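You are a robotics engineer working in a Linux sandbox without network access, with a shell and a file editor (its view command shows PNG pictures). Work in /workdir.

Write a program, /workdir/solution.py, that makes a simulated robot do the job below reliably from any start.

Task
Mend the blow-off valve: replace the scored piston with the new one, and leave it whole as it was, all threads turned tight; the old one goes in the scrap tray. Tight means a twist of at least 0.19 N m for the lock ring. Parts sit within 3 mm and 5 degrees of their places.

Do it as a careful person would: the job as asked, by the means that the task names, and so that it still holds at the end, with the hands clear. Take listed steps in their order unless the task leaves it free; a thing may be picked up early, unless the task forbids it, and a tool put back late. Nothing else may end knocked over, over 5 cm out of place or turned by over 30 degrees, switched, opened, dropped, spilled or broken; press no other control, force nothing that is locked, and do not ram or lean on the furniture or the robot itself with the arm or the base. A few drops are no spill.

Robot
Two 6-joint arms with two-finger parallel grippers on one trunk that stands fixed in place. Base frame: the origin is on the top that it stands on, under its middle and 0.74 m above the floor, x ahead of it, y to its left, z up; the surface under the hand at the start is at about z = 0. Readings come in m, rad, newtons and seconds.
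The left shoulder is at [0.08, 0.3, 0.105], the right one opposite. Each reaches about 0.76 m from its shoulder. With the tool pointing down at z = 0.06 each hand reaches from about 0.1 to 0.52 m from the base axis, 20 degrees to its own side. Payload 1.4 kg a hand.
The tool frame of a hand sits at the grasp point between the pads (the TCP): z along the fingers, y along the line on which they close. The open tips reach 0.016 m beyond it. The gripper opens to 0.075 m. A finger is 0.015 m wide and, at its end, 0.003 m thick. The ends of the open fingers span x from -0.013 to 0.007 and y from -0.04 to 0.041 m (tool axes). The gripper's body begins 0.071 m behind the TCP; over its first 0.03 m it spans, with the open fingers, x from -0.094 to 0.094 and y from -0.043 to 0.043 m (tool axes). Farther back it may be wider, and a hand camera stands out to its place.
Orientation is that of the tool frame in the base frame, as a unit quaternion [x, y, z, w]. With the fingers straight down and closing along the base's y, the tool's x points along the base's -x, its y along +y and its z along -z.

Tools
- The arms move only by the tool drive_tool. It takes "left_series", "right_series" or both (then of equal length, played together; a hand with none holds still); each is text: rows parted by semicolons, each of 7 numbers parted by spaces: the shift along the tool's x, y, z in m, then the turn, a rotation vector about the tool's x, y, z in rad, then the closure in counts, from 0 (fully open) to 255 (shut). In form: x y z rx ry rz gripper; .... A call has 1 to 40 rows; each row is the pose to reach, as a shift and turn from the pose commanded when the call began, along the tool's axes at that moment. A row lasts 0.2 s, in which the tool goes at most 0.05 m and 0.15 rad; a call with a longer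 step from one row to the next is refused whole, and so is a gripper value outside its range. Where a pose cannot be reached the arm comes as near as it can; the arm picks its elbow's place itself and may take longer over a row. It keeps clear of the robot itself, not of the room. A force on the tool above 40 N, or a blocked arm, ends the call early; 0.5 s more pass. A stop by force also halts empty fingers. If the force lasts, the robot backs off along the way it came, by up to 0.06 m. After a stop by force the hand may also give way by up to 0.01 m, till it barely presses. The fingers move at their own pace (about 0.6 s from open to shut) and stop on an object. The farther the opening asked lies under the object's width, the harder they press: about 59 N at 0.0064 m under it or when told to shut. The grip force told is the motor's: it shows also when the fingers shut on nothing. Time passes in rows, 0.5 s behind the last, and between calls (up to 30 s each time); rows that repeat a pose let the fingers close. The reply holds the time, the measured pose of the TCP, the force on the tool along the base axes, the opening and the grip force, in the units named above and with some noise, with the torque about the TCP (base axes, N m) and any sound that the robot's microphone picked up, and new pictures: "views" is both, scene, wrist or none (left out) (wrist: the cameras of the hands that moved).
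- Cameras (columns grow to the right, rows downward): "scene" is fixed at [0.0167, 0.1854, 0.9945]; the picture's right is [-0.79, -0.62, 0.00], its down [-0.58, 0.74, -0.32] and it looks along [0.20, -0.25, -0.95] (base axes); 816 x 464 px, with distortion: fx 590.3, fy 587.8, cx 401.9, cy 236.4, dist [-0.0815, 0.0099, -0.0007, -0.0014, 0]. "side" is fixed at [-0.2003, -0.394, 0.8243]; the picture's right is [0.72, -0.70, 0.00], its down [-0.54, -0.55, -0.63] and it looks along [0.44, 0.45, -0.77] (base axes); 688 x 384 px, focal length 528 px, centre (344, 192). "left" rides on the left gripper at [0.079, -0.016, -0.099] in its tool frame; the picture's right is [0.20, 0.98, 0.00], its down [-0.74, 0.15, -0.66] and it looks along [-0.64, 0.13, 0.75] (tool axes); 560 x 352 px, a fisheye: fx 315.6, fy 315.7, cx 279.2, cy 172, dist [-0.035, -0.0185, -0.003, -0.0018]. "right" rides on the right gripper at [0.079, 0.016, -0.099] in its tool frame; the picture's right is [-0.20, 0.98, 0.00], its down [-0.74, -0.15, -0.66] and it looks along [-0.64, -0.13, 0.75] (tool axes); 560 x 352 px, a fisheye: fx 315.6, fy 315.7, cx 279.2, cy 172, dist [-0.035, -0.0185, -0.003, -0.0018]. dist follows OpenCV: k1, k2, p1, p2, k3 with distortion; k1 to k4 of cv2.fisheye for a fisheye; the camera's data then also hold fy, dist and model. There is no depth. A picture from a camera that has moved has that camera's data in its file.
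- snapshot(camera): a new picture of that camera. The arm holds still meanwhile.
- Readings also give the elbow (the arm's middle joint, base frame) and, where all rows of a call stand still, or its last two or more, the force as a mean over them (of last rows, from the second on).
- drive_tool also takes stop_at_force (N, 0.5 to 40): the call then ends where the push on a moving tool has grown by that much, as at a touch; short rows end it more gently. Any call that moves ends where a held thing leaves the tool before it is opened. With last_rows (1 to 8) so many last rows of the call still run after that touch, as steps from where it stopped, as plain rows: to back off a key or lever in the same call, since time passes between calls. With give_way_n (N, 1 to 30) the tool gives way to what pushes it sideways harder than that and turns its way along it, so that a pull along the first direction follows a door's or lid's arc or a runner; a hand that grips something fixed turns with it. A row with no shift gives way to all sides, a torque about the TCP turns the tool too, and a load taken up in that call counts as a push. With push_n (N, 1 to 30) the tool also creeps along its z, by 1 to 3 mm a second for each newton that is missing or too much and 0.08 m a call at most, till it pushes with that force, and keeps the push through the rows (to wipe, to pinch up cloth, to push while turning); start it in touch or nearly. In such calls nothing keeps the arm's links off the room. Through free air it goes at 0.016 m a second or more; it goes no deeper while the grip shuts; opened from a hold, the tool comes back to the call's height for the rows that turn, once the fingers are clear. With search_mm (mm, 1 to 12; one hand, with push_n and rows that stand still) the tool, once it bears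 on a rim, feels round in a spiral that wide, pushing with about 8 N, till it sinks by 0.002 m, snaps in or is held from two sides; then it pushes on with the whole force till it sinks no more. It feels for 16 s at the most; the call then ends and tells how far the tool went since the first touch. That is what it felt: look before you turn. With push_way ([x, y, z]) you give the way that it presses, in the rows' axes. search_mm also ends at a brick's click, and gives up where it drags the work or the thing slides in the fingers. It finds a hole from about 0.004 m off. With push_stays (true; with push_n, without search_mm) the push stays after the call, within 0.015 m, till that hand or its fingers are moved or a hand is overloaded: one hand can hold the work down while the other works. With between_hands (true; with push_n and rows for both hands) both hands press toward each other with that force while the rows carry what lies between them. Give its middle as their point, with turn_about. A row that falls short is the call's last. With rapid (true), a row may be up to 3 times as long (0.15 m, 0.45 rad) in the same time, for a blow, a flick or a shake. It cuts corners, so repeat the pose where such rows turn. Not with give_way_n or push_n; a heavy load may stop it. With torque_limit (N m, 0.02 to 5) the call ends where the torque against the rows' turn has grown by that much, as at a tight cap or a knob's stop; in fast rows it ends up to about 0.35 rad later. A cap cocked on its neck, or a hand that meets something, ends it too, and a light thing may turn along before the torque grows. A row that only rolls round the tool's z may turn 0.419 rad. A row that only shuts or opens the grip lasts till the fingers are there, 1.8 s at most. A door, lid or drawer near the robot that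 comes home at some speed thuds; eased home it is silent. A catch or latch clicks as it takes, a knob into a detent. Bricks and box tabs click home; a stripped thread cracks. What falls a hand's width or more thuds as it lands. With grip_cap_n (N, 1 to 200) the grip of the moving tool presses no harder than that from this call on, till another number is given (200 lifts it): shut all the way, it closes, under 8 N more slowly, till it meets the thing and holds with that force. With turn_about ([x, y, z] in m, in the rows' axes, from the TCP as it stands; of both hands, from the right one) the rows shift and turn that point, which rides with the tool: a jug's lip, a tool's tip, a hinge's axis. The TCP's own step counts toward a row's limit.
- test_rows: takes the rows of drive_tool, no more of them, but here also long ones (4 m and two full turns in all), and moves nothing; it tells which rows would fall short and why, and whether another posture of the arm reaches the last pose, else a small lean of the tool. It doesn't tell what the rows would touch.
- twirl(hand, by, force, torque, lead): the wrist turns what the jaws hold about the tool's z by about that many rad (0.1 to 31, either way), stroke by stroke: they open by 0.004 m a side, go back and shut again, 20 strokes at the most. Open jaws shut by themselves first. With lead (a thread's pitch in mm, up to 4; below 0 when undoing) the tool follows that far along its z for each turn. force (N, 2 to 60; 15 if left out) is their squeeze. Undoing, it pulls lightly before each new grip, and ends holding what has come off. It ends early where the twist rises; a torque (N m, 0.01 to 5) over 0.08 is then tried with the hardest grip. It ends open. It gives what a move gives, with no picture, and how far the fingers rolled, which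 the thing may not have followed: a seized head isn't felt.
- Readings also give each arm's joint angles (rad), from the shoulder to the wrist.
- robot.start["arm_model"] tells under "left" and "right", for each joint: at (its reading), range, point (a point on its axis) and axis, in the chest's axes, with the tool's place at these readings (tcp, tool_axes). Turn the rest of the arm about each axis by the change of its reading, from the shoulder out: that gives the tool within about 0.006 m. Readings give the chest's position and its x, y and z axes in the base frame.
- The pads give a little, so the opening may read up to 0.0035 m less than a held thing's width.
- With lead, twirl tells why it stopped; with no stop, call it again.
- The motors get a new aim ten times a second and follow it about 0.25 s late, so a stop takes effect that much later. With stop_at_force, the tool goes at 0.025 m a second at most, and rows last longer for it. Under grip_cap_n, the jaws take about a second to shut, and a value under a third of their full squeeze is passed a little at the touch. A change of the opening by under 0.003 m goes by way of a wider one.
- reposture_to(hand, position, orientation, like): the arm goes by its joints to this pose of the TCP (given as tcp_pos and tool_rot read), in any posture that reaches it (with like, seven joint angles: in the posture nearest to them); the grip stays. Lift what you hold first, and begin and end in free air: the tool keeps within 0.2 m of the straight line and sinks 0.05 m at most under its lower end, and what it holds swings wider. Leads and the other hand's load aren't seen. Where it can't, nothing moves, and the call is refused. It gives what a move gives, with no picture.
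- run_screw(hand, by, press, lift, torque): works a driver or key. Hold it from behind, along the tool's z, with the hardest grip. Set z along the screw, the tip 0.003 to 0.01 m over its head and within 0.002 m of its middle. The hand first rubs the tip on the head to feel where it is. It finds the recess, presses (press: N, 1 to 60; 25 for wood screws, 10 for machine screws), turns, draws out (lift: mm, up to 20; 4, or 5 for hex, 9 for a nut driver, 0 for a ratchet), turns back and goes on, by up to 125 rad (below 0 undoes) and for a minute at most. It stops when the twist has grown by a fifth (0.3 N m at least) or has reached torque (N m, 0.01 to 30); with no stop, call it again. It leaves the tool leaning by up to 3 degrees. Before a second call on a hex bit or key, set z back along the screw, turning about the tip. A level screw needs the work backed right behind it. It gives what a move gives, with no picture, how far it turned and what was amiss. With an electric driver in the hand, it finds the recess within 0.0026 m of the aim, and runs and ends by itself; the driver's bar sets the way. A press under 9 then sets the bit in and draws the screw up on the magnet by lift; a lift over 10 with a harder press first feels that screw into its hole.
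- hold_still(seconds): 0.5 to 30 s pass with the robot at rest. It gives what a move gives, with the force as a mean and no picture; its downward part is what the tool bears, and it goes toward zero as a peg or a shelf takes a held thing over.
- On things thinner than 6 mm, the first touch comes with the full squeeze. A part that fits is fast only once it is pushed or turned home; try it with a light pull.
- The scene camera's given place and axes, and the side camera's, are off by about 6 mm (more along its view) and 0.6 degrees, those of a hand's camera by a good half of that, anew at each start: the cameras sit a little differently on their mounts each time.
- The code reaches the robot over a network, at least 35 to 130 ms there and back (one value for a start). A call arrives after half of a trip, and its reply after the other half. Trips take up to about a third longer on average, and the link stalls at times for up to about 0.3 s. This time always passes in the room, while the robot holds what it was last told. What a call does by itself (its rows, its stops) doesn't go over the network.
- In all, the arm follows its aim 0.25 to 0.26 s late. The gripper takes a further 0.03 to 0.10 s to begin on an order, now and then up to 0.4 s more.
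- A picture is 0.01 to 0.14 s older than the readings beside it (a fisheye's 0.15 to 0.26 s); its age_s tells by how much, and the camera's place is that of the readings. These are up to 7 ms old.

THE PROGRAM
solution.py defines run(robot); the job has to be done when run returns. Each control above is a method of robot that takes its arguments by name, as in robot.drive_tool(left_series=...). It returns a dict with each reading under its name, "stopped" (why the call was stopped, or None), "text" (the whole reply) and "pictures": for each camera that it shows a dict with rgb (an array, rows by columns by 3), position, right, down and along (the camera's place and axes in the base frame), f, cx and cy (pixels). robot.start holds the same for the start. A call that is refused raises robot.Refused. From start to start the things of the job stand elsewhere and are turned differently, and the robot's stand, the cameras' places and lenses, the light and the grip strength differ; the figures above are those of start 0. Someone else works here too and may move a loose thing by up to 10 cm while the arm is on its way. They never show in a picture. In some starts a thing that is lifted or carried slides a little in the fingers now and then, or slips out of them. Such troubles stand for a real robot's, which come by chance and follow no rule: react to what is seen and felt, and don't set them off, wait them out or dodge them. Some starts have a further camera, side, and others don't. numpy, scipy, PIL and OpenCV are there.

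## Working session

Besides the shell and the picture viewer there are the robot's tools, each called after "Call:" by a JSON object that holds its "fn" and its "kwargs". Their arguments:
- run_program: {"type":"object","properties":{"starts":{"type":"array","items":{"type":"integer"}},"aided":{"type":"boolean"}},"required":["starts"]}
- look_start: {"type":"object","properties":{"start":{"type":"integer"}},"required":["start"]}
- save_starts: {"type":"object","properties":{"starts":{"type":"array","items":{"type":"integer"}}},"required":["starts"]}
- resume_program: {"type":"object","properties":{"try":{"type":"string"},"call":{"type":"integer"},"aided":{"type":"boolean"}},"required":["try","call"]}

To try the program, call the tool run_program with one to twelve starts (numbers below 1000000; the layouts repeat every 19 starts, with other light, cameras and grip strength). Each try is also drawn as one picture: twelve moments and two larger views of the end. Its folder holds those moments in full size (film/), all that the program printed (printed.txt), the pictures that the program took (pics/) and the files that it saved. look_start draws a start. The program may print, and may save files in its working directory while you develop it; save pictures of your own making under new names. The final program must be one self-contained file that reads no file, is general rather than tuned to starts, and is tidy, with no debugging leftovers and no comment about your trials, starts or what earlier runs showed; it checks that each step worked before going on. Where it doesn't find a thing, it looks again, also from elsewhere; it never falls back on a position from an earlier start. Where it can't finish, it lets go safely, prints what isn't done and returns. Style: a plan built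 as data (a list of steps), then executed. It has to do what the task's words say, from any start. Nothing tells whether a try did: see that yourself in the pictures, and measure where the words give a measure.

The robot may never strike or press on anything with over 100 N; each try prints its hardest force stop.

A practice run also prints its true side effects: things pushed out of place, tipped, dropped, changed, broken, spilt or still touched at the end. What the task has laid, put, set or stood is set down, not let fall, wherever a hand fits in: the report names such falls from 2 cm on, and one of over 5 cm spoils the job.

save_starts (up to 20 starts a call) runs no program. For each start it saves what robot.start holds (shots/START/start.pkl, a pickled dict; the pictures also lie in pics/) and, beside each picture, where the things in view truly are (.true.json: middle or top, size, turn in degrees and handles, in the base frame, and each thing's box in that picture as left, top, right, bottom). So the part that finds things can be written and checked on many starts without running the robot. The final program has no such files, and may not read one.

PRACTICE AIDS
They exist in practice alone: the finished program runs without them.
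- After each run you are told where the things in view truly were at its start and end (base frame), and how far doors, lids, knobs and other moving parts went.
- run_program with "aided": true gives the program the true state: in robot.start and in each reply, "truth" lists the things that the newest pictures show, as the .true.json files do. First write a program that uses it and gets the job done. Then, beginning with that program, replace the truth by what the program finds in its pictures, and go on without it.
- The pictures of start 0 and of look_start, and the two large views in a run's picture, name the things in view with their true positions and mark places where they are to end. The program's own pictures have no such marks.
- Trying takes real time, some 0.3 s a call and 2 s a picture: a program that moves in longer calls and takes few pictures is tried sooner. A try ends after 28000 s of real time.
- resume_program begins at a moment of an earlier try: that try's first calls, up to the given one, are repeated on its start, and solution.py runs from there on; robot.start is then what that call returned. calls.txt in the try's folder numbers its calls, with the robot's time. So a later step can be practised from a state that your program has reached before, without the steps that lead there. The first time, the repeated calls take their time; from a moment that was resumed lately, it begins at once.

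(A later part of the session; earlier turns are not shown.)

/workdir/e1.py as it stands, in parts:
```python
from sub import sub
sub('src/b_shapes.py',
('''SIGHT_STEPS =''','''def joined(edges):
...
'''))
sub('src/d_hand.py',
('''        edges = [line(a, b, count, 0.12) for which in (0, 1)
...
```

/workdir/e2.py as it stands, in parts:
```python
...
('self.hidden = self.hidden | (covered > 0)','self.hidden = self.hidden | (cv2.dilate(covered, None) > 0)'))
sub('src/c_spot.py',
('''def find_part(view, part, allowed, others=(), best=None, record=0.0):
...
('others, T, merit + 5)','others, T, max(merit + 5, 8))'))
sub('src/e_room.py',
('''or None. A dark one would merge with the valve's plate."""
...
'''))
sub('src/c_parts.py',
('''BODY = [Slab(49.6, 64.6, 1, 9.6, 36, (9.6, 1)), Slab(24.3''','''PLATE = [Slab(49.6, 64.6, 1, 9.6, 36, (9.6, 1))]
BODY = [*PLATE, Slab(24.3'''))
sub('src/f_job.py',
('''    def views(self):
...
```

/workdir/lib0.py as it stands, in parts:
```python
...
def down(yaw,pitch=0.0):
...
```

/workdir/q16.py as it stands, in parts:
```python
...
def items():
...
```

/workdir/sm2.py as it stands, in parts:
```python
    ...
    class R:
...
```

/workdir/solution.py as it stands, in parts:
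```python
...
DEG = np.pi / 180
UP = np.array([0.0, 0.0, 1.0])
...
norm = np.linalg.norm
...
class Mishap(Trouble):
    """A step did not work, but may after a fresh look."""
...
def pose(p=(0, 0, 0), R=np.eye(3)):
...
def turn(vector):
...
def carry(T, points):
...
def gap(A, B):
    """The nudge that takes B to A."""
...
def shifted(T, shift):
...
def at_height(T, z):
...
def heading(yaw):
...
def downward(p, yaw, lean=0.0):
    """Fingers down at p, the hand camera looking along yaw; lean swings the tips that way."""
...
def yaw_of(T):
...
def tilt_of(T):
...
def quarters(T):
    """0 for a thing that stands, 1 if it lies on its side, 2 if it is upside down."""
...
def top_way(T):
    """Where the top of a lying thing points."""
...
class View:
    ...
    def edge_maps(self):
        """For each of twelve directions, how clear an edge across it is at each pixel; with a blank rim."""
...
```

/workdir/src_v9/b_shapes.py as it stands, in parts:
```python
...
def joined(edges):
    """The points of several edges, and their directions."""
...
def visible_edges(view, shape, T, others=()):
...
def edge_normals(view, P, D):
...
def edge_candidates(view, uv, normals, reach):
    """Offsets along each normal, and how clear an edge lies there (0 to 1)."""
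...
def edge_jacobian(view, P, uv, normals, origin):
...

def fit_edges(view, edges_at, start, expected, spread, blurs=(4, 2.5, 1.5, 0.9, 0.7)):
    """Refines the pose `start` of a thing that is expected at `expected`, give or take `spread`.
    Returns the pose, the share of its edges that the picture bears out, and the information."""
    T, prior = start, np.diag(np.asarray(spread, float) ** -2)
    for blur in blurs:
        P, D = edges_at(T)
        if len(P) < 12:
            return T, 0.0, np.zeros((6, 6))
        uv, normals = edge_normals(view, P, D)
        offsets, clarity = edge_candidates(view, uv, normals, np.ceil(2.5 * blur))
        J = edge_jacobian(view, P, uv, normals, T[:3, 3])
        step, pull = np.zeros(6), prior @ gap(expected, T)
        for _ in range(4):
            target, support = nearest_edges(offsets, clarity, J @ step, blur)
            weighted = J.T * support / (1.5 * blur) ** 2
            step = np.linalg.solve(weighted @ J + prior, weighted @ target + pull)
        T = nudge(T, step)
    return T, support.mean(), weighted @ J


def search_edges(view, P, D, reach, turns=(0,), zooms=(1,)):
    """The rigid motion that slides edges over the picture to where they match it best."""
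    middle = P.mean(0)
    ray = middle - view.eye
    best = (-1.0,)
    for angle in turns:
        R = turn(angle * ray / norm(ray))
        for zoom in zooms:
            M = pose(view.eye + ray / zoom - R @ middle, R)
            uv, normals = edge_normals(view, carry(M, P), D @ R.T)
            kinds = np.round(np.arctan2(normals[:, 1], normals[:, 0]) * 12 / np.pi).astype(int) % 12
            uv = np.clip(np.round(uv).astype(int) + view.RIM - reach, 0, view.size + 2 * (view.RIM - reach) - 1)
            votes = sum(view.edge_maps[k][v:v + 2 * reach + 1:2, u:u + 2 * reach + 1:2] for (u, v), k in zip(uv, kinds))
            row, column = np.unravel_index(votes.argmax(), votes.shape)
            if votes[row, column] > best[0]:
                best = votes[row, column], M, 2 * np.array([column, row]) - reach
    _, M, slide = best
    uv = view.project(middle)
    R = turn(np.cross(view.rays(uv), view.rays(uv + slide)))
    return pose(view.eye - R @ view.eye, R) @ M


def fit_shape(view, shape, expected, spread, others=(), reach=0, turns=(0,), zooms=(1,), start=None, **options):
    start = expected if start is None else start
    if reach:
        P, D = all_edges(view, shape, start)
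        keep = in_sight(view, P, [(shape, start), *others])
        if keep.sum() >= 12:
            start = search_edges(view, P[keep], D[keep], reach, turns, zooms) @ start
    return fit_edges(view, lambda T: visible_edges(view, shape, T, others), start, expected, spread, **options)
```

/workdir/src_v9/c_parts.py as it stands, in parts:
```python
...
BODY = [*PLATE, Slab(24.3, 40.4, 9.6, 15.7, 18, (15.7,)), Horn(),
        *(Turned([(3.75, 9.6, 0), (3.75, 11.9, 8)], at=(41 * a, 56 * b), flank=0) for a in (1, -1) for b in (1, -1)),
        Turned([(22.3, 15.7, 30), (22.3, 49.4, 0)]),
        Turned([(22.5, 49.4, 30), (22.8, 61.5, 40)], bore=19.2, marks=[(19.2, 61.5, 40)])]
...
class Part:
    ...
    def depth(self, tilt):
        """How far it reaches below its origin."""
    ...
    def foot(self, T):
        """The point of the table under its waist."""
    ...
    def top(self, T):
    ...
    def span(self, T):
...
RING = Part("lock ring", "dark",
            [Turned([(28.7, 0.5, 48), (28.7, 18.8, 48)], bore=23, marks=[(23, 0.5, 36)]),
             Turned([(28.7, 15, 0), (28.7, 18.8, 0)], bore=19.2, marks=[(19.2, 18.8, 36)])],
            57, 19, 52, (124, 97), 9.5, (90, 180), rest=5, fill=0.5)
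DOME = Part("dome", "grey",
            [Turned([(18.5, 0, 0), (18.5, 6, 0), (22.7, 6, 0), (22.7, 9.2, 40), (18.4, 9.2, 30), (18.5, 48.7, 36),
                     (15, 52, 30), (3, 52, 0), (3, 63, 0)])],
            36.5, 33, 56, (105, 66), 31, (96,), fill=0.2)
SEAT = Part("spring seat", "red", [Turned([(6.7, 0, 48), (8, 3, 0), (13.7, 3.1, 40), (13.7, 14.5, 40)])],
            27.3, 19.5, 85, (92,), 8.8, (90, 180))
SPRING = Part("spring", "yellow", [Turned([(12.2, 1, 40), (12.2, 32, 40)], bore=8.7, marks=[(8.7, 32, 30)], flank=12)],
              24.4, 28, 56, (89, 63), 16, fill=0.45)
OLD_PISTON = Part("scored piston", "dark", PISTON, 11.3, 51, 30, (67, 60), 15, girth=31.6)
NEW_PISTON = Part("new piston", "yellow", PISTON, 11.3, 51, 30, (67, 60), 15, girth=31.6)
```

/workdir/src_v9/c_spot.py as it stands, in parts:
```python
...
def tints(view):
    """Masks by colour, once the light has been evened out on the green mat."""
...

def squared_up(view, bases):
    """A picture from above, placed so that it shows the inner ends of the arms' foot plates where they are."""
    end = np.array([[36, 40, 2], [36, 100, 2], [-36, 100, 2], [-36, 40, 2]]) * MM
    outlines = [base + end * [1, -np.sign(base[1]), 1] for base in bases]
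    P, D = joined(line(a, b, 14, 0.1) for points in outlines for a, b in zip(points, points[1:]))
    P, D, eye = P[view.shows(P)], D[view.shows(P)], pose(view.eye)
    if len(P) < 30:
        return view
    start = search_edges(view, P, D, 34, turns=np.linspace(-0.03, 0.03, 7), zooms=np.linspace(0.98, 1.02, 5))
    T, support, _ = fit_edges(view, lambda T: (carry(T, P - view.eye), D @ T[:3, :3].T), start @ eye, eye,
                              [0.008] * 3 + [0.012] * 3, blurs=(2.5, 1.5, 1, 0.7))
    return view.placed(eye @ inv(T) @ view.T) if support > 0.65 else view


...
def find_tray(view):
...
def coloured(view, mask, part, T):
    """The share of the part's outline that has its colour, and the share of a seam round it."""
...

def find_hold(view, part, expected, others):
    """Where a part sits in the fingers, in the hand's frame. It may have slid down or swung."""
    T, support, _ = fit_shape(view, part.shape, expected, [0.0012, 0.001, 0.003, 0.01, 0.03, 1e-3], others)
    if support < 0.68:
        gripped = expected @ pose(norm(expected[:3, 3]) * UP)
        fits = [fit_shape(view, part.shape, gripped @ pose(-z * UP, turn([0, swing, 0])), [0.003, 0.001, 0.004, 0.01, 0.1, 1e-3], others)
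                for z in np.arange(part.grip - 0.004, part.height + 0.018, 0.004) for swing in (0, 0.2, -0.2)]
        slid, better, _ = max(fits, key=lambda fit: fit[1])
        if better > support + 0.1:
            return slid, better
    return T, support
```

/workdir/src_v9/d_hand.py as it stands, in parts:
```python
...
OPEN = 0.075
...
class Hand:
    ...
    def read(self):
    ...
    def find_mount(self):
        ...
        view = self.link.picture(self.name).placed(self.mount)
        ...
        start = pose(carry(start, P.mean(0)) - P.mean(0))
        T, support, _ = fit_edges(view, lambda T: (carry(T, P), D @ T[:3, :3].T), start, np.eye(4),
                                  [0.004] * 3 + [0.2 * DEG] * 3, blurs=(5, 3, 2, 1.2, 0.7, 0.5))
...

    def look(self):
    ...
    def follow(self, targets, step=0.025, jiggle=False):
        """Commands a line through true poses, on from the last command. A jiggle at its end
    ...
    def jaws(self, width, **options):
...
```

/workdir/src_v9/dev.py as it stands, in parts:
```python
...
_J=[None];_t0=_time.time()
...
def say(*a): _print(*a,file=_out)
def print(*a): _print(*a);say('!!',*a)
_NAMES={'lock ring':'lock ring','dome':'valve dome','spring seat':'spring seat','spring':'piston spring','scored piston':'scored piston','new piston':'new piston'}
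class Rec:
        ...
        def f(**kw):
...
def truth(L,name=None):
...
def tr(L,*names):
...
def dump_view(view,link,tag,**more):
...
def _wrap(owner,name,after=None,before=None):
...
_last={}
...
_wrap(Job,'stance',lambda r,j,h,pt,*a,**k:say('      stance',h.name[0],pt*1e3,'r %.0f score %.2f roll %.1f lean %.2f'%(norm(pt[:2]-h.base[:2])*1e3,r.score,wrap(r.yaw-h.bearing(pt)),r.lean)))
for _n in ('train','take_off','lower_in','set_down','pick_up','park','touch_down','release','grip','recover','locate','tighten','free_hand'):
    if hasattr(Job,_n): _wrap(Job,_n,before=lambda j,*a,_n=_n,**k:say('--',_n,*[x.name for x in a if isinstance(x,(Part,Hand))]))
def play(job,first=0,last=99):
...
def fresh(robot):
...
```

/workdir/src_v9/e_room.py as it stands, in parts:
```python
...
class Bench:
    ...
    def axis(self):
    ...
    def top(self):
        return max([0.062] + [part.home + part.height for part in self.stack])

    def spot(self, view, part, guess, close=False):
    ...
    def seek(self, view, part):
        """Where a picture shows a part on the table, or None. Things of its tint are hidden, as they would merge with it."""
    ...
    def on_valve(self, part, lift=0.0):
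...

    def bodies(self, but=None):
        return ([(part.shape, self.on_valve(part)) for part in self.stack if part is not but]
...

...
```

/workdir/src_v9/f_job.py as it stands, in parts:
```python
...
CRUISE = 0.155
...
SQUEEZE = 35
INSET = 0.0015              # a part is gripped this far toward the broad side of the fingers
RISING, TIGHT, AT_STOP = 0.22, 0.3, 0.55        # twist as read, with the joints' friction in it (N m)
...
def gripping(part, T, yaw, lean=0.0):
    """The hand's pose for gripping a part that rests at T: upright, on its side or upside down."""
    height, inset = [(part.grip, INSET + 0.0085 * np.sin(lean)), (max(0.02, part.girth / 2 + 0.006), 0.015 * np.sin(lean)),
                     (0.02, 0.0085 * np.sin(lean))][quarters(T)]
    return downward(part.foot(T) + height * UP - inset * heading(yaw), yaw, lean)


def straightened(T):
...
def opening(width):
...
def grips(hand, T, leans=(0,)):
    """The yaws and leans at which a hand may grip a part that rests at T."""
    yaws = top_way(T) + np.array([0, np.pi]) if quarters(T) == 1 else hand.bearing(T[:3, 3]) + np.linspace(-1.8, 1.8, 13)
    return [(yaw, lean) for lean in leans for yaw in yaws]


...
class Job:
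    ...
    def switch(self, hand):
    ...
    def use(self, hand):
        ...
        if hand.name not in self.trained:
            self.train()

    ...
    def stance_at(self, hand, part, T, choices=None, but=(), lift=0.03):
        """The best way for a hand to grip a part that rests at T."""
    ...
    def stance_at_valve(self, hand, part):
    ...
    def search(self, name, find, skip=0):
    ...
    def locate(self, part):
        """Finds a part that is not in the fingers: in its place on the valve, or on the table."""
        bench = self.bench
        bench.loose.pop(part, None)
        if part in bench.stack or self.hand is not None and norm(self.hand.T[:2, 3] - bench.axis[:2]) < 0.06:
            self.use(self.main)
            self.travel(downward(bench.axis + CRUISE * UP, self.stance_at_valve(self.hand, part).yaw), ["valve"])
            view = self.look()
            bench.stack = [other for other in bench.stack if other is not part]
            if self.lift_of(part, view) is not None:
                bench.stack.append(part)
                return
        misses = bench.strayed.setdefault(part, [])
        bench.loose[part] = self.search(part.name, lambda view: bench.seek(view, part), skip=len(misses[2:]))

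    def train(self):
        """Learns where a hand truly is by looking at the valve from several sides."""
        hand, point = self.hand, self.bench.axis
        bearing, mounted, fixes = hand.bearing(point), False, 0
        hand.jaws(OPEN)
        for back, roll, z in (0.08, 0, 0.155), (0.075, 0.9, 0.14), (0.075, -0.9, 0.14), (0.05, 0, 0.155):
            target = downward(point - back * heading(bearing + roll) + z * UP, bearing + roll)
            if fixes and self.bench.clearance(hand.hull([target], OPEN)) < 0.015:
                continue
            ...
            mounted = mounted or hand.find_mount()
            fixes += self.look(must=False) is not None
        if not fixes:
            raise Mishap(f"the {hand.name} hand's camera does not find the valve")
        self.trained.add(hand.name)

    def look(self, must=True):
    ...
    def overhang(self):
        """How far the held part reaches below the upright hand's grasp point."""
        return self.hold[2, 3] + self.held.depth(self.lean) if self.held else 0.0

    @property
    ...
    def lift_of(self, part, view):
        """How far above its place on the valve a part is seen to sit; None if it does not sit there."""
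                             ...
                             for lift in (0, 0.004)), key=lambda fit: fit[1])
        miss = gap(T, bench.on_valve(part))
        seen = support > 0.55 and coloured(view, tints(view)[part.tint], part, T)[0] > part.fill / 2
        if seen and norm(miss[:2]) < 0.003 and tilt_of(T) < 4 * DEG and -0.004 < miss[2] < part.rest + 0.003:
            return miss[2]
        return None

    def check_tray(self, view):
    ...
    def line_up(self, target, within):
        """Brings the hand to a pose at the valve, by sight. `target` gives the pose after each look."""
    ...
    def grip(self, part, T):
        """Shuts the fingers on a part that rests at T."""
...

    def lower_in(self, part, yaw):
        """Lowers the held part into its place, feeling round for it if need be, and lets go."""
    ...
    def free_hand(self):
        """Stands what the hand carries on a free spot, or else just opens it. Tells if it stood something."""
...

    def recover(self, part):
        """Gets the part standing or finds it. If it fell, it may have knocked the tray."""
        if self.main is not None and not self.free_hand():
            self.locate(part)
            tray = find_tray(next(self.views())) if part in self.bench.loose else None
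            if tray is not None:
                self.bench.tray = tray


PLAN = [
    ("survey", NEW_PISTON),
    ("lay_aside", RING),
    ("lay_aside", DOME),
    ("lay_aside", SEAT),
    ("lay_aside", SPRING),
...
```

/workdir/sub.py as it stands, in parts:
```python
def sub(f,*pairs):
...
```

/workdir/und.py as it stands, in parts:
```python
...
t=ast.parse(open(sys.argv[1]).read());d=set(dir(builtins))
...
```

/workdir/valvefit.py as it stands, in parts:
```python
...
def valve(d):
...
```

```bash
cd /workdir && grep -n "fit_edges(" src/*.py | cut -c1-150; cat > e3.py <<'E'
from sub import sub
sub('src/b_shapes.py',
('''def fit_edges(view, edges_at, start, expected, spread, blurs=(4, 2.5, 1.5, 0.9, 0.7)):
    """Refines the pose `start` of a thing that is expected at `expected`, give or take `spread`.
    Returns the pose, the share of its edges that the picture bears out, and the information."""
    T, prior = start, np.diag(np.asarray(spread, float) ** -2)
    for blur in blurs:
        P, D = edges_at(T)
        if len(P) < 12:
            return T, 0.0, np.zeros((6, 6))
        uv, normals = edge_normals(view, P, D)
        offsets, clarity = edge_candidates(view, uv, normals, np.ceil(2.5 * blur))
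        J = edge_jacobian(view, P, uv, normals, T[:3, 3])
''','''def sighting(view, P, D, origin, reach):
    uv, normals = edge_normals(view, P, D)
    return *edge_candidates(view, uv, normals, reach), edge_jacobian(view, P, uv, normals, origin)


def fit_edges(views, edges_at, start, expected, spread, blurs=(4, 2.5, 1.5, 0.9, 0.7)):
    """Refines the pose `start` of a thing that is expected at `expected`, give or take `spread`.
    Returns the pose, the share of its edges that the pictures bear out, and how many these are."""
    T, prior = start, np.diag(np.asarray(spread, float) ** -2)
    for blur in blurs:
        seen = [sighting(view, P, D, T[:3, 3], np.ceil(2.5 * blur)) for view in views for P, D in [edges_at(view, T)] if len(P) >= 12]
        if not seen:
            return T, 0.0, 0
        offsets, clarity, J = joined(seen)
'''),
('''    return T, support.mean(), weighted @ J
''','''    return T, support.mean(), len(support)


def edge_votes(view, P, D, reach):
    """How well edges match the picture as they slide over it, by steps of two pixels."""
    uv, normals = edge_normals(view, P, D)
    kinds = np.round(np.arctan2(normals[:, 1], normals[:, 0]) * 12 / np.pi).astype(int) % 12
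    uv = np.clip(np.round(uv).astype(int) + view.RIM - reach, 0, view.size + 2 * (view.RIM - reach) - 1)
    return sum(view.edge_maps[k][v:v + 2 * reach + 1:2, u:u + 2 * reach + 1:2] for (u, v), k in zip(uv, kinds))
'''),
('''            uv, normals = edge_normals(view, carry(M, P), D @ R.T)
            kinds = np.round(np.arctan2(normals[:, 1], normals[:, 0]) * 12 / np.pi).astype(int) % 12
            uv = np.clip(np.round(uv).astype(int) + view.RIM - reach, 0, view.size + 2 * (view.RIM - reach) - 1)
            votes = sum(view.edge_maps[k][v:v + 2 * reach + 1:2, u:u + 2 * reach + 1:2] for (u, v), k in zip(uv, kinds))
''','''            votes = edge_votes(view, carry(M, P), D @ R.T, reach)
'''),
('''    return fit_edges(view, lambda T: visible_edges(view, shape, T, others), start,''','''    return fit_edges([view], lambda _, T: visible_edges(view, shape, T, others), start,'''))
sub('src/c_spot.py' if 'def squared_up' in open('src/c_spot.py').read() else 'src/c_parts.py',
('fit_edges(view, lambda T: (carry(T, P - view.eye)','fit_edges([view], lambda _, T: (carry(T, P - view.eye)'),
('''def find_hold(view''','''def fit_freely(views, part, guess, others):
    """Like fit_resting, from several pictures, for a part that may be turned any way."""
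    T, support, count = fit_edges(views, lambda view, T: visible_edges(view, part.shape, T, others), guess, guess, [0.01] * 3 + [0.3] * 3)
    return T, support, (support - 0.45) * count


def find_askew(views, part, bench):
    return None


def find_hold(view'''))
sub('src/d_hand.py',('fit_edges(view, lambda T: (carry(T, P)','fit_edges([view], lambda _, T: (carry(T, P)'))
sub('src/e_room.py',
('''        return max([0.062] + [part.home + part.height for part in self.stack])
''','''        return max([0.062] + [part.home + part.height for part in self.stack] + [part.top(T) for part, T in self.loose.items() if T[2, 3] > 0.04])
'''),
('''    def bodies(self, but=None):''','''    def sits(self, part, T):
        miss = gap(T, self.on_valve(part))
        return norm(miss[:2]) < 0.003 and tilt_of(T) < 4 * DEG and -0.004 < miss[2] < part.rest + 0.003

    def bodies(self, but=None):'''))
sub('src/f_job.py',
('''    """The hand's pose for gripping a part that rests at T: upright, on its side or upside down."""
    height, inset = [(part.grip, INSET + 0.0085 * np.sin(lean)), (max(0.02, part.girth / 2 + 0.006), 0.015 * np.sin(lean)),
                     (0.02, 0.0085 * np.sin(lean))][quarters(T)]
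    return downward(part.foot(T) + height * UP - inset * heading(yaw), yaw, lean)
''','''    """The hand's pose for gripping a part that rests at T: upright, on its side or upside down."""
    point, inset = [(carry(T, (part.grip - PAD) * UP) + PAD * UP, INSET + PAD * np.sin(lean)),
                    (part.foot(T) + max(0.02, part.girth / 2 + 0.006) * UP, 0.015 * np.sin(lean)),
                    (part.foot(T) + max(0.02, part.height) * UP, PAD * np.sin(lean))][quarters(T)]
    return downward(point - inset * heading(yaw), yaw, lean)
'''),
('''INSET = 0.0015 ''','''PAD = 0.0085                # the middle of the pads lies this far beyond the grasp point
INSET = 0.0015 '''),
('''    yaws = top_way(T) + np.array([0, np.pi]) if quarters(T) == 1 else''','''    yaws = top_way(T) + np.array([0, np.pi]) if np.sin(tilt_of(T)) > 0.15 else'''),
('''        """How far the held part reaches below the upright hand's grasp point."""
        return self.hold[2, 3] + self.held.depth(self.lean) if self.held else 0.0
''','''        """How far the held part, or else the fingertips, reach below the upright hand's grasp point."""
        return self.hold[2, 3] + self.held.depth(self.lean) if self.held else 2 * PAD
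'''),
('''        miss = gap(T, bench.on_valve(part))
        seen = support > 0.55 and coloured(view, tints(view)[part.tint], part, T)[0] > part.fill / 2
        if seen and norm(miss[:2]) < 0.003 and tilt_of(T) < 4 * DEG and -0.004 < miss[2] < part.rest + 0.003:
            return miss[2]
        return None
''','''        seen = support > 0.55 and coloured(view, tints(view)[part.tint], part, T)[0] > part.fill / 2
        return T[2, 3] - part.home if seen and bench.sits(part, T) else None
'''),
('''        """Finds a part that is not in the fingers: in its place on the valve, or on the table."""
        bench = self.bench
        bench.loose.pop(part, None)
        if part in bench.stack or self.hand is not None and norm(self.hand.T[:2, 3] - bench.axis[:2]) < 0.06:
            self.use(self.main)
            self.travel(downward(bench.axis + CRUISE * UP, self.stance_at_valve(self.hand, part).yaw), ["valve"])
            view = self.look()
            bench.stack = [other for other in bench.stack if other is not part]
            if self.lift_of(part, view) is not None:
                bench.stack.append(part)
                return
        misses = bench.strayed.setdefault(part, [])
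        bench.loose[part] = self.search(part.name, lambda view: bench.seek(view, part), skip=len(misses[2:]))

    def train(self):
        """Learns where a hand truly is by looking at the valve from several sides."""
        hand, point = self.hand, self.bench.axis
        bearing, mounted, fixes = hand.bearing(point), False, 0
''','''        """Finds a part on the table."""
        bench = self.bench
        bench.loose.pop(part, None)
        misses = bench.strayed.setdefault(part, [])
        bench.loose[part] = self.search(part.name, lambda view: bench.seek(view, part), skip=len(misses[2:]))

    def circle(self):
        """Pictures of the valve from several sides. They also teach the hand where it truly is."""
        hand, point = self.hand, self.bench.axis
        bearing, mounted, views = hand.bearing(point), hand.name in self.trained, []
'''),
('''            if fixes and self.bench''','''            if views and self.bench'''),
('''            fixes += self.look(must=False) is not None
        if not fixes:
            raise Mishap(f"the {hand.name} hand's camera does not find the valve")
        self.trained.add(hand.name)
''','''            views += filter(None, [self.look(must=False)])
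        if not views:
            raise Mishap(f"the {hand.name} hand's camera does not find the valve")
        self.trained.add(hand.name)
        return views
'''),
('''            self.train()''','''            self.circle()'''),
('''    def lower_in(self, part, yaw):''','''    def take_askew(self, part, T):
        """Takes up a part that has come to rest on the valve, but not in its place."""
        hand, bench = self.hand, self.bench
        bench.loose[part] = T
        target = gripping(part, T, self.stance_at(hand, part, T, but=["valve"] * int(part.foot(T)[2] > 0.03)).yaw)
        self.travel(at_height(target, max(part.top(T), bench.top) + 0.025), ["valve"])
        hand.jaws(opening(part.span(T)))
        self.look()
        self.line_up(lambda: target, 0.0015)
        self.grip(part, T)
        del bench.loose[part]
        self.look()
        hand.follow([shifted(hand.T, 0.025 * (UP if quarters(T) else T[:3, 2]))], step=0.005)

    def lower_in(self, part, yaw):'''),
('''    def recover(self, part):
        """Gets the part standing or finds it. If it fell, it may have knocked the tray."""
        if self.main is not None and not self.free_hand():
            self.locate(part)
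            tray = find_tray(next(self.views())) if part in self.bench.loose else None
            if tray is not None:
                self.bench.tray = tray
''','''    def check_valve(self, part):
        """Tells whether a part was on the valve. Unless it sits in its place, it is stood on the table."""
        bench = self.bench
        bench.stack = [other for other in bench.stack if other is not part]
        bench.loose.pop(part, None)
        bench.loose[part] = pose(bench.axis + bench.top * UP)       # for all that is known, it stands this high
        self.switch(self.main)
        views = self.circle()
        del bench.loose[part]
        T = find_askew(views, part, bench)
        if T is not None and bench.sits(part, T):
            bench.stack.append(part)
        elif T is not None:
            bench.strayed.setdefault(part, [])
            self.take_askew(part, T)
            self.free_hand()
        return T is not None

    def recover(self, part):
        """Gets the part standing or finds it. If it fell, it may have knocked the tray."""
        bench = self.bench
        if self.main is None or self.free_hand():
            return
        if (part not in bench.loose or len(bench.strayed.get(part, [])) > 1 or bench.loose[part][2, 3] > 0.04) and self.check_valve(part):
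            return
        self.locate(part)
        tray = find_tray(next(self.views()))
        if tray is not None:
            bench.tray = tray
'''))
E
python3 e3.py; grep -n "view.project\|, _ = fit\|\[2\]" src/c_spot.py | grep -n "fit" | cut -c1-120
cat > exp18.py <<'E'
_travel=Job.travel;_todo={};_rng=[None];_nd=[0]
def travel(job,target,but=()):
    hand,b,part=job.hand,job.bench,job.held
    out=part is not None and norm(hand.T[:2,3]-b.axis[:2])<0.008;key=(part,out)
    if _todo.get(key,0)>0 and (out or 'valve' in but) and abs(job.lean)<0.1 and not _last.get('askew'):
        _todo[key]-=1;rng=_rng[0]
        height=max(CRUISE,b.top+0.012+job.overhang)
        here,far=(hand.T,target) if out else (target,hand.T)
        way=(far[:3,3]-here[:3,3])*[1,1,0];way=turn(rng.normal()*0.5*UP)@way/norm(way)
        r=0.003+0.04*rng.uniform()**1.5
        mid=downward((here[:3,3]+r*way)*[1,1,0]+height*UP,yaw_of(here))
        if out: hand.follow([at_height(hand.T,height),mid])
        else: _travel(job,mid,but)
        say('DROP',part.name,'out' if out else 'in','r %.0f'%(r*1e3),'from',((hand.T@job.hold)[:3,3]-b.axis)*1e3)
        hand.closure=int(255*(1-(hand.width+0.006)/OPEN))
        try: hand.follow([shifted(mid,0.01*way*(1 if out else -1))])
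        except Mishap: pass
        hand.jaws(0);raise Mishap('dropped')
    _last['askew']=False
    return _travel(job,target,but)
Job.travel=travel
_wrap(Job,'take_askew',lambda *a:_last.update(askew=True),lambda j,p,T:say('-- take_askew',p.name))
_real=find_askew
def find_askew(views,part,bench):
    L=_J[0].link;t=truth(L,part.name);T=None
    for k,v in enumerate(views): dump_view(v,L,'askew%d'%k,part=part.name,V=bench.valve,stack=[p.name for p in bench.stack],loose={p.name:T for p,T in bench.loose.items()})
    if t is None: say('LANDED',part.name,'unseen');return _real(views,part,bench) if REAL else None
    c=np.array(t['centre'])-bench.axis;say('LANDED',part.name,(c*1e3).round(),'r %.0f'%(norm(c[:2])*1e3),'tilt',t['tilt'],'#',L.robot.n);tr(L)
    _last['quiet']=1
    if REAL: T=_real(views,part,bench)
    elif norm(c[:2])<0.085 and c[2]-part.height/2*np.cos(t['tilt']*DEG)-part.depth(t['tilt']*DEG)>0.005:
        others=[(BODY,bench.valve),*bench.bodies()]
        T,s,m=max((fit_freely(views,part,pose(t['centre'],turn(a*UP)@turn([0,t['tilt']*DEG,0]))@pose(-part.height/2*UP),others) for a in np.arange(16)*np.pi/8),key=lambda f:f[2])
        say('   seeded %.2f %.0f'%(s,m))
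    _last['quiet']=0
    say('   ASKEW',None if T is None else ((carry(T,part.height/2*UP)-bench.axis)*1e3,'tilt %.0f way %.0f'%(tilt_of(T)/DEG,top_way(T)/DEG),bench.sits(part,T)))
    return T
REAL=False
ATTEMPTS=10
@guarded
def run(robot):
    job=fresh(robot);play(job,0,1)
    _rng[0]=rng=np.random.default_rng(int(job.bench.axis[0]*1e7))
    _todo.update({(p,True):int(rng.integers(2)) for p in (RING,DOME,SEAT,SPRING)});_todo[OLD_PISTON,True]=2
    _todo.update({(p,False):1 for p in (NEW_PISTON,RING,DOME,SEAT,SPRING)})
    for i in range(1,12):
        try: play(job,i,i+1)
        except Trouble as t:
            print('FAILED',PLAN[i][0],PLAN[i][1].name,t);return
E
sed -i "s/'train','take_off'/'circle','check_valve','take_off'/" src/dev.py
sed -i 's/^def print(\*a): _print(\*a);say/def print(*a): (_print(*a) if not str(a[0]).startswith(("lay_","put_","scrap ","screw_")) else None);say/' src/dev.py
sh mk.sh exp18.py; python3 und.py solution.py; cat sm2.py | head -30
```

```text
src/b_shapes.py:133:def fit_edges(view, edges_at, start, expected, spread, blurs=(4, 2.5, 1.5, 0.9, 0.7)):
src/b_shapes.py:182:    return fit_edges(view, lambda T: visible_edges(view, shape, T, others), start, expected, spread, **options)
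src/c_spot.py:56:    T, support, _ = fit_edges(view, lambda T: (carry(T, P - view.eye), D @ T[:3, :3].T), start @ eye, eye,
src/d_hand.py:165:        T, support, _ = fit_edges(view, lambda T: (carry(T, P), D @ T[:3, :3].T), start, np.eye(4),
2:56:    T, support, _ = fit_edges([view], lambda _, T: (carry(T, P - view.eye), D @ T[:3, :3].T), start @ eye, eye,
3:83:        T, support, _ = fit_shape(view, shape, shifted(expected, shift), [0.02] * 3 + [0.1] * 3, others,
7:188:    T, support, _ = fit_shape(view, part.shape, expected, [0.0012, 0.001, 0.003, 0.01, 0.03, 1e-3], others)
set()
"offline smoke test of the survey with a fake robot"
from ov import *
for n in 5017,5003:
    st=pickle.load(open(f'shots/{n}/start.pkl','rb'))
    class R:
        start=st;Refused=KeyError
        def snapshot(s,camera): return {'pictures':{camera:st['pictures'][camera]}}
        def drive_tool(s,**k): return {'stopped':None,'text':''}
        test_rows=drive_tool
    j=Job(R());j.survey(NEW_PISTON);b=j.bench;print(b.axis,b.tray[:3,3],b.leaflet,b.loose[NEW_PISTON][:3,3],j.main.name)
    j.recover(NEW_PISTON);print(b.tray[:3,3])
```

Call:
{"fn": "run_program", "kwargs": {"starts": [2033,2034,2035,2036,2037,2038,2039,2040], "aided": true}}

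```text
start 2033: the program ran to its end; ended at 657 s after 268 calls; force stops 0; side effects: bv ring on the floor; picture: runs/037_start2033/film.png
truly, at the start (base frame, m): new piston middle [0.289, 0.124, 0.027], turned 101.0 degrees; valve dome middle [0.215, -0.02, 0.088], turned -90.0 degrees; lock ring middle [0.215, -0.02, 0.062], turned -90.0 degrees; scrap top [0.2, -0.21, 0.004], turned -90.0 degrees; scrap tray middle [0.2, -0.21, 0.015], turned -90.0 degrees; leaflet middle [0.487, -0.004, 0.133], turned -99.0 degrees; sealed tub middle [0.63, 0.53, 0.025], turned -104.0 degrees; aerosol can middle [0.63, -0.58, 0.098], turned -76.0 degrees
truly, at the end (base frame, m): new piston middle [0.289, 0.124, 0.027], turned 101.0 degrees; valve dome middle [0.215, -0.02, 0.088], turned -90.0 degrees; scrap top [0.2, -0.21, 0.004], turned -90.0 degrees; leaflet middle [0.487, -0.004, 0.133], turned -99.0 degrees; scrap tray middle [0.2, -0.21, 0.015], turned -90.0 degrees
FAILED lay_aside lock ring 10 attempts failed

start 2034: the program ran to its end; ended at 574 s after 309 calls; force stops 0; side effects: none; picture: runs/037_start2034/film.png
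truly, at the start (base frame, m): new piston middle [0.161, 0.202, 0.027], turned 36.0 degrees; valve dome middle [0.165, 0.08, 0.088], turned -90.0 degrees; lock ring middle [0.165, 0.08, 0.062], turned -90.0 degrees; scrap top [0.15, -0.11, 0.004], turned -90.0 degrees; leaflet middle [0.405, 0.095, 0.133], turned -95.0 degrees; aerosol can middle [0.58, -0.48, 0.098], turned -76.0 degrees; scrap tray middle [0.15, -0.11, 0.015], turned -90.0 degrees; sealed tub middle [0.58, 0.63, 0.025], turned -104.0 degrees
truly, at the end (base frame, m): new piston middle [0.16, 0.203, 0.027], turned 36.0 degrees; piston spring middle [0.165, 0.08, 0.072], turned -90.0 degrees; spring seat middle [0.165, 0.08, 0.093], turned -90.0 degrees; valve dome middle [0.247, 0.259, 0.02], turned -126.0 degrees; lock ring middle [0.242, 0.36, 0.01], turned -50.0 degrees; scored piston middle [0.165, 0.08, 0.057], turned -90.0 degrees; scrap top [0.15, -0.11, 0.004], turned -90.0 degrees; leaflet middle [0.405, 0.095, 0.133], turned -95.0 degrees; scrap tray middle [0.15, -0.11, 0.015], turned -90.0 degrees; aerosol can middle [0.58, -0.48, 0.098], turned -76.0 degrees
FAILED lay_aside dome 10 attempts failed

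start 2035: the program ran to its end; ended at 564 s after 311 calls; force stops 0; side effects: bv dome on the floor; picture: runs/037_start2035/film.png
truly, at the start (base frame, m): new piston middle [0.199, 0.097, 0.027], turned -77.0 degrees; valve dome middle [0.215, -0.02, 0.088], turned -90.0 degrees; lock ring middle [0.215, -0.02, 0.062], turned -90.0 degrees; scrap top [0.2, -0.21, 0.004], turned -90.0 degrees; scrap tray middle [0.2, -0.21, 0.015], turned -90.0 degrees; leaflet middle [0.412, 0.019, 0.133], turned -89.0 degrees; sealed tub middle [0.63, 0.53, 0.025], turned -104.0 degrees; aerosol can middle [0.63, -0.58, 0.098], turned -76.0 degrees
truly, at the end (base frame, m): new piston middle [0.199, 0.097, 0.027], turned -77.0 degrees; piston spring middle [0.215, -0.02, 0.072], turned -90.0 degrees; spring seat middle [0.216, -0.02, 0.093], turned -90.0 degrees; lock ring middle [0.4, -0.32, 0.01], turned 154.0 degrees; scored piston middle [0.215, -0.02, 0.057], turned -90.0 degrees; scrap top [0.203, -0.247, 0.004], turned -83.0 degrees; scrap tray middle [0.203, -0.247, 0.015], turned -83.0 degrees; leaflet middle [0.412, 0.019, 0.133], turned -89.0 degrees
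FAILED lay_aside dome the dome is nowhere to be seen

start 2036: the program ran to its end; ended at 458 s after 246 calls; force stops 0; side effects: bv seat on the floor; picture: runs/037_start2036/film.png
truly, at the start (base frame, m): new piston middle [0.3, 0.238, 0.027], turned -85.0 degrees; valve dome middle [0.315, 0.03, 0.088], turned -90.0 degrees; lock ring middle [0.315, 0.03, 0.062], turned -90.0 degrees; scrap top [0.3, -0.16, 0.004], turned -90.0 degrees; scrap tray middle [0.3, -0.16, 0.015], turned -90.0 degrees; leaflet middle [0.529, 0.032, 0.133], turned -94.0 degrees; aerosol can middle [0.73, -0.53, 0.098], turned -76.0 degrees; sealed tub middle [0.73, 0.58, 0.025], turned -104.0 degrees
truly, at the end (base frame, m): new piston middle [0.3, 0.238, 0.027], turned -85.0 degrees; piston spring middle [0.315, 0.031, 0.072], turned -89.0 degrees; valve dome middle [0.14, -0.038, 0.031], turned -113.0 degrees; lock ring middle [0.176, 0.109, 0.01], turned 30.0 degrees; scored piston middle [0.315, 0.031, 0.057], turned -90.0 degrees; scrap top [0.3, -0.16, 0.004], turned -90.0 degrees; scrap tray middle [0.3, -0.16, 0.015], turned -90.0 degrees; leaflet middle [0.529, 0.032, 0.133], turned -94.0 degrees
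FAILED lay_aside spring seat the spring seat is nowhere to be seen

start 2037: the program ran to its end; ended at 781 s after 379 calls; force stops 0; side effects: none; picture: runs/037_start2037/film.png
truly, at the start (base frame, m): new piston middle [0.23, 0.165, 0.027], turned -103.0 degrees; valve dome middle [0.265, 0.03, 0.088], turned -90.0 degrees; lock ring middle [0.265, 0.03, 0.062], turned -90.0 degrees; scrap top [0.25, -0.16, 0.004], turned -90.0 degrees; scrap tray middle [0.25, -0.16, 0.015], turned -90.0 degrees; leaflet middle [0.492, 0.149, 0.133], turned -76.0 degrees; aerosol can middle [0.68, -0.53, 0.098], turned -76.0 degrees
truly, at the end (base frame, m): new piston middle [0.292, 0.149, 0.027], turned -106.0 degrees; piston spring middle [0.266, 0.03, 0.072], turned -98.0 degrees; spring seat middle [-0.032, 0.572, 0.014], turned 98.0 degrees; valve dome middle [0.274, 0.257, 0.031], turned -29.0 degrees; lock ring middle [0.117, 0.08, 0.01], turned -97.0 degrees; scored piston middle [0.265, 0.03, 0.057], turned -90.0 degrees; scrap top [0.25, -0.16, 0.004], turned -90.0 degrees; scrap tray middle [0.25, -0.16, 0.015], turned -90.0 degrees; leaflet middle [0.492, 0.149, 0.133], turned -76.0 degrees
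FAILED lay_aside spring seat the spring seat is nowhere to be seen

start 2038: the program ran to its end; ended at 1007 s after 604 calls; force stops 0; side effects: none; picture: runs/037_start2038/film.png
truly, at the start (base frame, m): new piston middle [0.143, 0.118, 0.027], turned -168.0 degrees; valve dome middle [0.265, 0.13, 0.088], turned -90.0 degrees; lock ring middle [0.265, 0.13, 0.062], turned -90.0 degrees; scrap top [0.25, -0.06, 0.004], turned -90.0 degrees; leaflet middle [0.531, 0.139, 0.133], turned -88.0 degrees; scrap tray middle [0.25, -0.06, 0.015], turned -90.0 degrees; aerosol can middle [0.68, -0.43, 0.098], turned -76.0 degrees
truly, at the end (base frame, m): new piston middle [0.278, 0.131, 0.071], turned -113.0 degrees; piston spring middle [0.128, -0.021, 0.016], turned -128.0 degrees; spring seat middle [0.352, 0.259, 0.008], turned 94.0 degrees; valve dome middle [0.333, 0.378, 0.031], turned -34.0 degrees; lock ring middle [0.26, 0.287, 0.01], turned -96.0 degrees; scored piston middle [0.253, -0.063, 0.031], turned -157.0 degrees; scrap top [0.25, -0.066, 0.004], turned -89.0 degrees; scrap tray middle [0.25, -0.066, 0.015], turned -89.0 degrees; leaflet middle [0.536, 0.138, 0.133], turned -88.0 degrees
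FAILED put_on new piston 10 attempts failed

start 2039: the program ran to its end; ended at 559 s after 312 calls; force stops 0; side effects: none; picture: runs/037_start2039/film.png
truly, at the start (base frame, m): new piston middle [0.149, 0.136, 0.027], turned -44.0 degrees; valve dome middle [0.215, 0.03, 0.088], turned -90.0 degrees; lock ring middle [0.215, 0.03, 0.062], turned -90.0 degrees; scrap top [0.2, -0.16, 0.004], turned -90.0 degrees; scrap tray middle [0.2, -0.16, 0.015], turned -90.0 degrees; leaflet middle [0.494, 0.047, 0.133], turned -91.0 degrees; aerosol can middle [0.63, -0.53, 0.098], turned -76.0 degrees; sealed tub middle [0.63, 0.58, 0.025], turned -104.0 degrees
truly, at the end (base frame, m): new piston middle [0.149, 0.136, 0.027], turned -44.0 degrees; piston spring middle [0.112, -0.039, 0.016], turned -112.0 degrees; spring seat middle [0.336, 0.109, 0.008], turned -99.0 degrees; valve dome middle [0.302, 0.301, 0.031], turned -29.0 degrees; lock ring middle [0.247, 0.197, 0.01], turned 127.0 degrees; scored piston middle [0.205, 0.04, 0.067], turned -133.0 degrees; scrap top [0.2, -0.16, 0.004], turned -90.0 degrees; scrap tray middle [0.2, -0.16, 0.015], turned -90.0 degrees; leaflet middle [0.494, 0.047, 0.133], turned -91.0 degrees
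FAILED scrap scored piston 10 attempts failed

start 2040: the program ran to its end; ended at 989 s after 557 calls; force stops 0; side effects: none; picture: runs/037_start2040/film.png
truly, at the start (base frame, m): new piston middle [0.408, 0.214, 0.027], turned -144.0 degrees; valve dome middle [0.315, 0.13, 0.088], turned -90.0 degrees; lock ring middle [0.315, 0.13, 0.062], turned -90.0 degrees; scrap top [0.3, -0.06, 0.004], turned -90.0 degrees; leaflet middle [0.585, 0.181, 0.133], turned -94.0 degrees; scrap tray middle [0.3, -0.06, 0.015], turned -90.0 degrees; aerosol can middle [0.73, -0.43, 0.098], turned -76.0 degrees
truly, at the end (base frame, m): new piston middle [0.408, 0.214, 0.027], turned -144.0 degrees; piston spring middle [0.323, 0.396, 0.016], turned 0.0 degrees; spring seat middle [0.201, 0.186, 0.008], turned -62.0 degrees; valve dome middle [0.275, 0.291, 0.031], turned 153.0 degrees; lock ring middle [0.172, 0.096, 0.01], turned -158.0 degrees; scored piston middle [0.307, 0.141, 0.07], turned -128.0 degrees; scrap top [0.3, -0.06, 0.004], turned -90.0 degrees; scrap tray middle [0.3, -0.06, 0.015], turned -90.0 degrees; leaflet middle [0.585, 0.181, 0.133], turned -94.0 degrees
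FAILED scrap scored piston 10 attempts failed
```

```bash
cd /workdir && for d in runs/037_start*; do echo == $d; grep -a "^DROP\|^LANDED\|seeded\|ASKEW\|^!!\|Traceback" $d/out.txt | cut -c1-110 | awk '{ if ($0!=p) print; p=$0 }' | tr -s ' ' | head -32 ; done | cut -c1-100 | awk '/^(   | )(seeded|ASKEW)/ {printf " |%s", $0; next} {printf "\n%s", $0}' | grep -v "dropped$" | cut -c1-170
```

```text
== runs/037_start2033
DROP lock ring out r 23 from [-24. 6.6 134.6]
!! lay_aside (lock ring): the fingers have shut on nothing
LANDED lock ring [-231. 2083. -730.] r 2096 tilt 180 # 92 | ASKEW None
!! lay_aside (lock ring): the lock ring is not where it should be
LANDED lock ring [-231. 2083. -730.] r 2096 tilt 180 # 122 | ASKEW None
!! lay_aside (lock ring): the lock ring is not where it should be
LANDED lock ring unseen
!! lay_aside (lock ring): the lock ring is not where it should be
LANDED lock ring unseen
!! lay_aside (lock ring): the lock ring is not where it should be
LANDED lock ring unseen
!! lay_aside (lock ring): the lock ring is not where it should be
LANDED lock ring unseen
!! lay_aside (lock ring): the lock ring is not where it should be
LANDED lock ring unseen
!! lay_aside (lock ring): the left hand fell short
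LANDED lock ring unseen
!! lay_aside (lock ring): the lock ring is not where it should be
!! FAILED lay_aside lock ring 10 attempts failed
== runs/037_start2034
DROP dome out r 38 from [ 10.5 34.3 121.1]
!! lay_aside (dome): the fingers have shut on nothing
LANDED dome [88. 67. 20.] r 111 tilt 96 # 112 | ASKEW None
!! lay_aside (dome): the dome is not where it should be
!! lay_aside (dome): the fingers did not close on the dome
!! lay_aside (dome): the dome is not where it should be
!! lay_aside (dome): the fingers did not close on the dome
!! lay_aside (dome): the dome is not where it should be
!! FAILED lay_aside dome 10 attempts failed
== runs/037_start2035
DROP lock ring out r 37 from [-27. -25.5 135.7]
!! lay_aside (lock ring): the fingers have shut on nothing
LANDED lock ring [-67. -72. 16.] r 98 tilt 168 # 92 | ASKEW None
DROP dome out r 25 from [-23.3 -3.1 122. ]
!! lay_aside (dome): the fingers have shut on nothing
LANDED dome [-1023. -333. -720.] r 1076 tilt 96 # 242 | ASKEW None
!! lay_aside (dome): the dome is not where it should be
LANDED dome unseen
!! FAILED lay_aside dome the dome is nowhere to be seen
== runs/037_start2036
DROP lock ring out r 22 from [-15. 12.6 134. ]
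!! lay_aside (lock ring): the fingers have shut on nothing
LANDED lock ring [ -9. 7. 100.] r 12 tilt 53 # 93 | seeded 0.56 53 | ASKEW (array([-8.4, 7.5, 99.5]), 'tilt 54 way 138', np.False_)
DROP dome out r 3 from [ 1.1 -3.2 117.7]
!! lay_aside (dome): the fingers have shut on nothing
LANDED dome [-0. -1. 88.] r 1 tilt 0 # 135 | seeded 0.70 139 | ASKEW (array([-0.5, 0.3, 88.2]), 'tilt 1 way 148', np.True_)
!! lay_aside (dome): stopped in row 13 (left hand): the held thing left the tool; the commanded pose
LANDED dome [-0. -1. 88.] r 1 tilt 0 # 155 | seeded 0.69 134 | ASKEW (array([-0.1, 0.1, 88. ]), 'tilt 0 way 145', np.True_)
DROP spring seat out r 14 from [ 4.1 9.5 133.3]
!! lay_aside (spring seat): the fingers have shut on nothing
LANDED spring seat unseen
!! FAILED lay_aside spring seat the spring seat is nowhere to be seen
== runs/037_start2037
DROP dome out r 21 from [-17.7 -1.8 117.2]
!! lay_aside (dome): the fingers have shut on nothing
LANDED dome [-55. 101. 20.] r 115 tilt 96 # 109 | ASKEW None
!! lay_aside (dome): the fingers did not close on the dome
!! lay_aside (spring seat): the fingers have shut on nothing
LANDED spring seat [-297. 542. 14.] r 618 tilt 90 # 333 | ASKEW None
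!! FAILED lay_aside spring seat the spring seat is nowhere to be seen
== runs/037_start2038
DROP spring seat out r 17 from [-14.6 -3.8 135. ]
!! lay_aside (spring seat): the fingers have shut on nothing
LANDED spring seat [-154. -83. 8.] r 175 tilt 180 # 133 | ASKEW None
DROP spring out r 22 from [ -4.5 -19.9 123.2]
!! lay_aside (spring): the fingers have shut on nothing
LANDED spring [150. 69. 12.] r 165 tilt 90 # 342 | ASKEW None
DROP scored piston out r 23 from [ 3.8 -25.5 103.1]
!! scrap (scored piston): the fingers have shut on nothing
LANDED scored piston [ -57. -111. 27.] r 125 tilt 0 # 411 | ASKEW None
DROP new piston in r 11 from [ -7.8 -5. 101.2]
!! put_on (new piston): the fingers have shut on nothing
LANDED new piston [13. 1. 71.] r 13 tilt 69 # 463 | seeded 0.71 103 | ASKEW (array([12.9, 1.3, 71.4]), 'tilt 71 way 4', np.False_)
!! put_on (new piston): the fingers did not close on the new piston
LANDED new piston [13. 1. 71.] r 13 tilt 69 # 481 | seeded 0.73 109 | ASKEW (array([12.9, 1.1, 71.3]), 'tilt 69 way 6', np.False_)
!! put_on (new piston): the fingers did not close on the new piston
LANDED new piston [13. 1. 71.] r 13 tilt 69 # 497 | seeded 0.71 104 | ASKEW (array([12.7, 1.2, 71.2]), 'tilt 71 way 4', np.False_)
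!! put_on (new piston): the fingers did not close on the new piston
LANDED new piston [13. 1. 71.] r 13 tilt 69 # 515 | seeded 0.69 97 | ASKEW (array([12.8, 1.2, 71.4]), 'tilt 71 way 4', np.False_)
!! put_on (new piston): the fingers did not close on the new piston
LANDED new piston [13. 1. 71.] r 13 tilt 69 # 533 | seeded 0.71 105
== runs/037_start2039
DROP lock ring out r 5 from [ 3.7 3.9 132.6]
!! lay_aside (lock ring): the fingers have shut on nothing
LANDED lock ring [ 6. 10. 100.] r 12 tilt 53 # 92 | seeded 0.65 68 | ASKEW (array([ 6.1, 9.5, 99.9]), 'tilt 53 way 56', np.False_)
DROP scored piston out r 6 from [ 1. -6.4 105.9]
!! scrap (scored piston): the fingers have shut on nothing
LANDED scored piston [-10. 10. 67.] r 15 tilt 85 # 190 | seeded 0.71 81 | ASKEW (array([-10.3, 9.8, 67.7]), 'tilt 84 way 136', np.False_)
!! scrap (scored piston): the fingers did not close on the scored piston
LANDED scored piston [-10. 10. 67.] r 15 tilt 85 # 204 | seeded 0.72 85 | ASKEW (array([-10.2, 9.7, 67.5]), 'tilt 84 way 136', np.False_)
!! scrap (scored piston): the fingers did not close on the scored piston
LANDED scored piston [-10. 10. 67.] r 15 tilt 85 # 218 | seeded 0.72 84 | ASKEW (array([-10.3, 9.9, 67.7]), 'tilt 84 way 136', np.False_)
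!! scrap (scored piston): the fingers did not close on the scored piston
LANDED scored piston [-10. 10. 67.] r 15 tilt 85 # 232 | seeded 0.73 88 | ASKEW (array([-10.2, 9.7, 67.5]), 'tilt 84 way 136', np.False_)
!! scrap (scored piston): the fingers did not close on the scored piston
LANDED scored piston [-10. 10. 67.] r 15 tilt 85 # 248 | seeded 0.71 82 | ASKEW (array([-10.2, 9.8, 67.5]), 'tilt 84 way 136', np.False_)
!! scrap (scored piston): the fingers did not close on the scored piston
LANDED scored piston [-10. 10. 67.] r 15 tilt 85 # 262 | seeded 0.72 84 | ASKEW (array([-10.3, 9.8, 67.4]), 'tilt 84 way 137', np.False_)
!! scrap (scored piston): the fingers did not close on the scored piston
LANDED scored piston [-10. 10. 67.] r 15 tilt 85 # 278
== runs/037_start2040
DROP dome out r 31 from [ 3.5 28.8 117.4]
!! lay_aside (dome): the fingers have shut on nothing
LANDED dome [-174. 369. 31.] r 408 tilt 0 # 110 | ASKEW None
DROP spring seat out r 12 from [ 10.3 6.1 131.9]
!! lay_aside (spring seat): the fingers have shut on nothing
LANDED spring seat [136. 64. 8.] r 150 tilt 180 # 160 | ASKEW None
DROP spring out r 40 from [ 10.4 38. 128. ]
!! lay_aside (spring): the fingers have shut on nothing
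LANDED spring [140. 87. 12.] r 165 tilt 90 # 313 | ASKEW None
DROP scored piston out r 4 from [ 3.1 -4.9 105.3]
!! scrap (scored piston): the fingers have shut on nothing
LANDED scored piston [-8. 12. 70.] r 15 tilt 74 # 421 | seeded 0.74 125 | ASKEW (array([-7.9, 10.9, 70.1]), 'tilt 73 way 127', np.False_)
!! scrap (scored piston): the fingers did not close on the scored piston
LANDED scored piston [-8. 12. 70.] r 15 tilt 74 # 437 | seeded 0.73 119 | ASKEW (array([-7.9, 10.9, 69.8]), 'tilt 73 way 127', np.False_)
!! scrap (scored piston): the fingers did not close on the scored piston
LANDED scored piston [-8. 12. 70.] r 15 tilt 74 # 453 | seeded 0.73 118 | ASKEW (array([-8. , 10.9, 69.9]), 'tilt 73 way 127', np.False_)
!! scrap (scored piston): the fingers did not close on the scored piston
LANDED scored piston [-8. 12. 70.] r 15 tilt 74 # 469 | seeded 0.74 122 | ASKEW (array([-8. , 11. , 70.1]), 'tilt 73 way 127', np.False_)
!! scrap (scored piston): the fingers did not close on the scored piston
LANDED scored piston [-8. 12. 70.] r 15 tilt 74 # 485 | seeded 0.73 120
```

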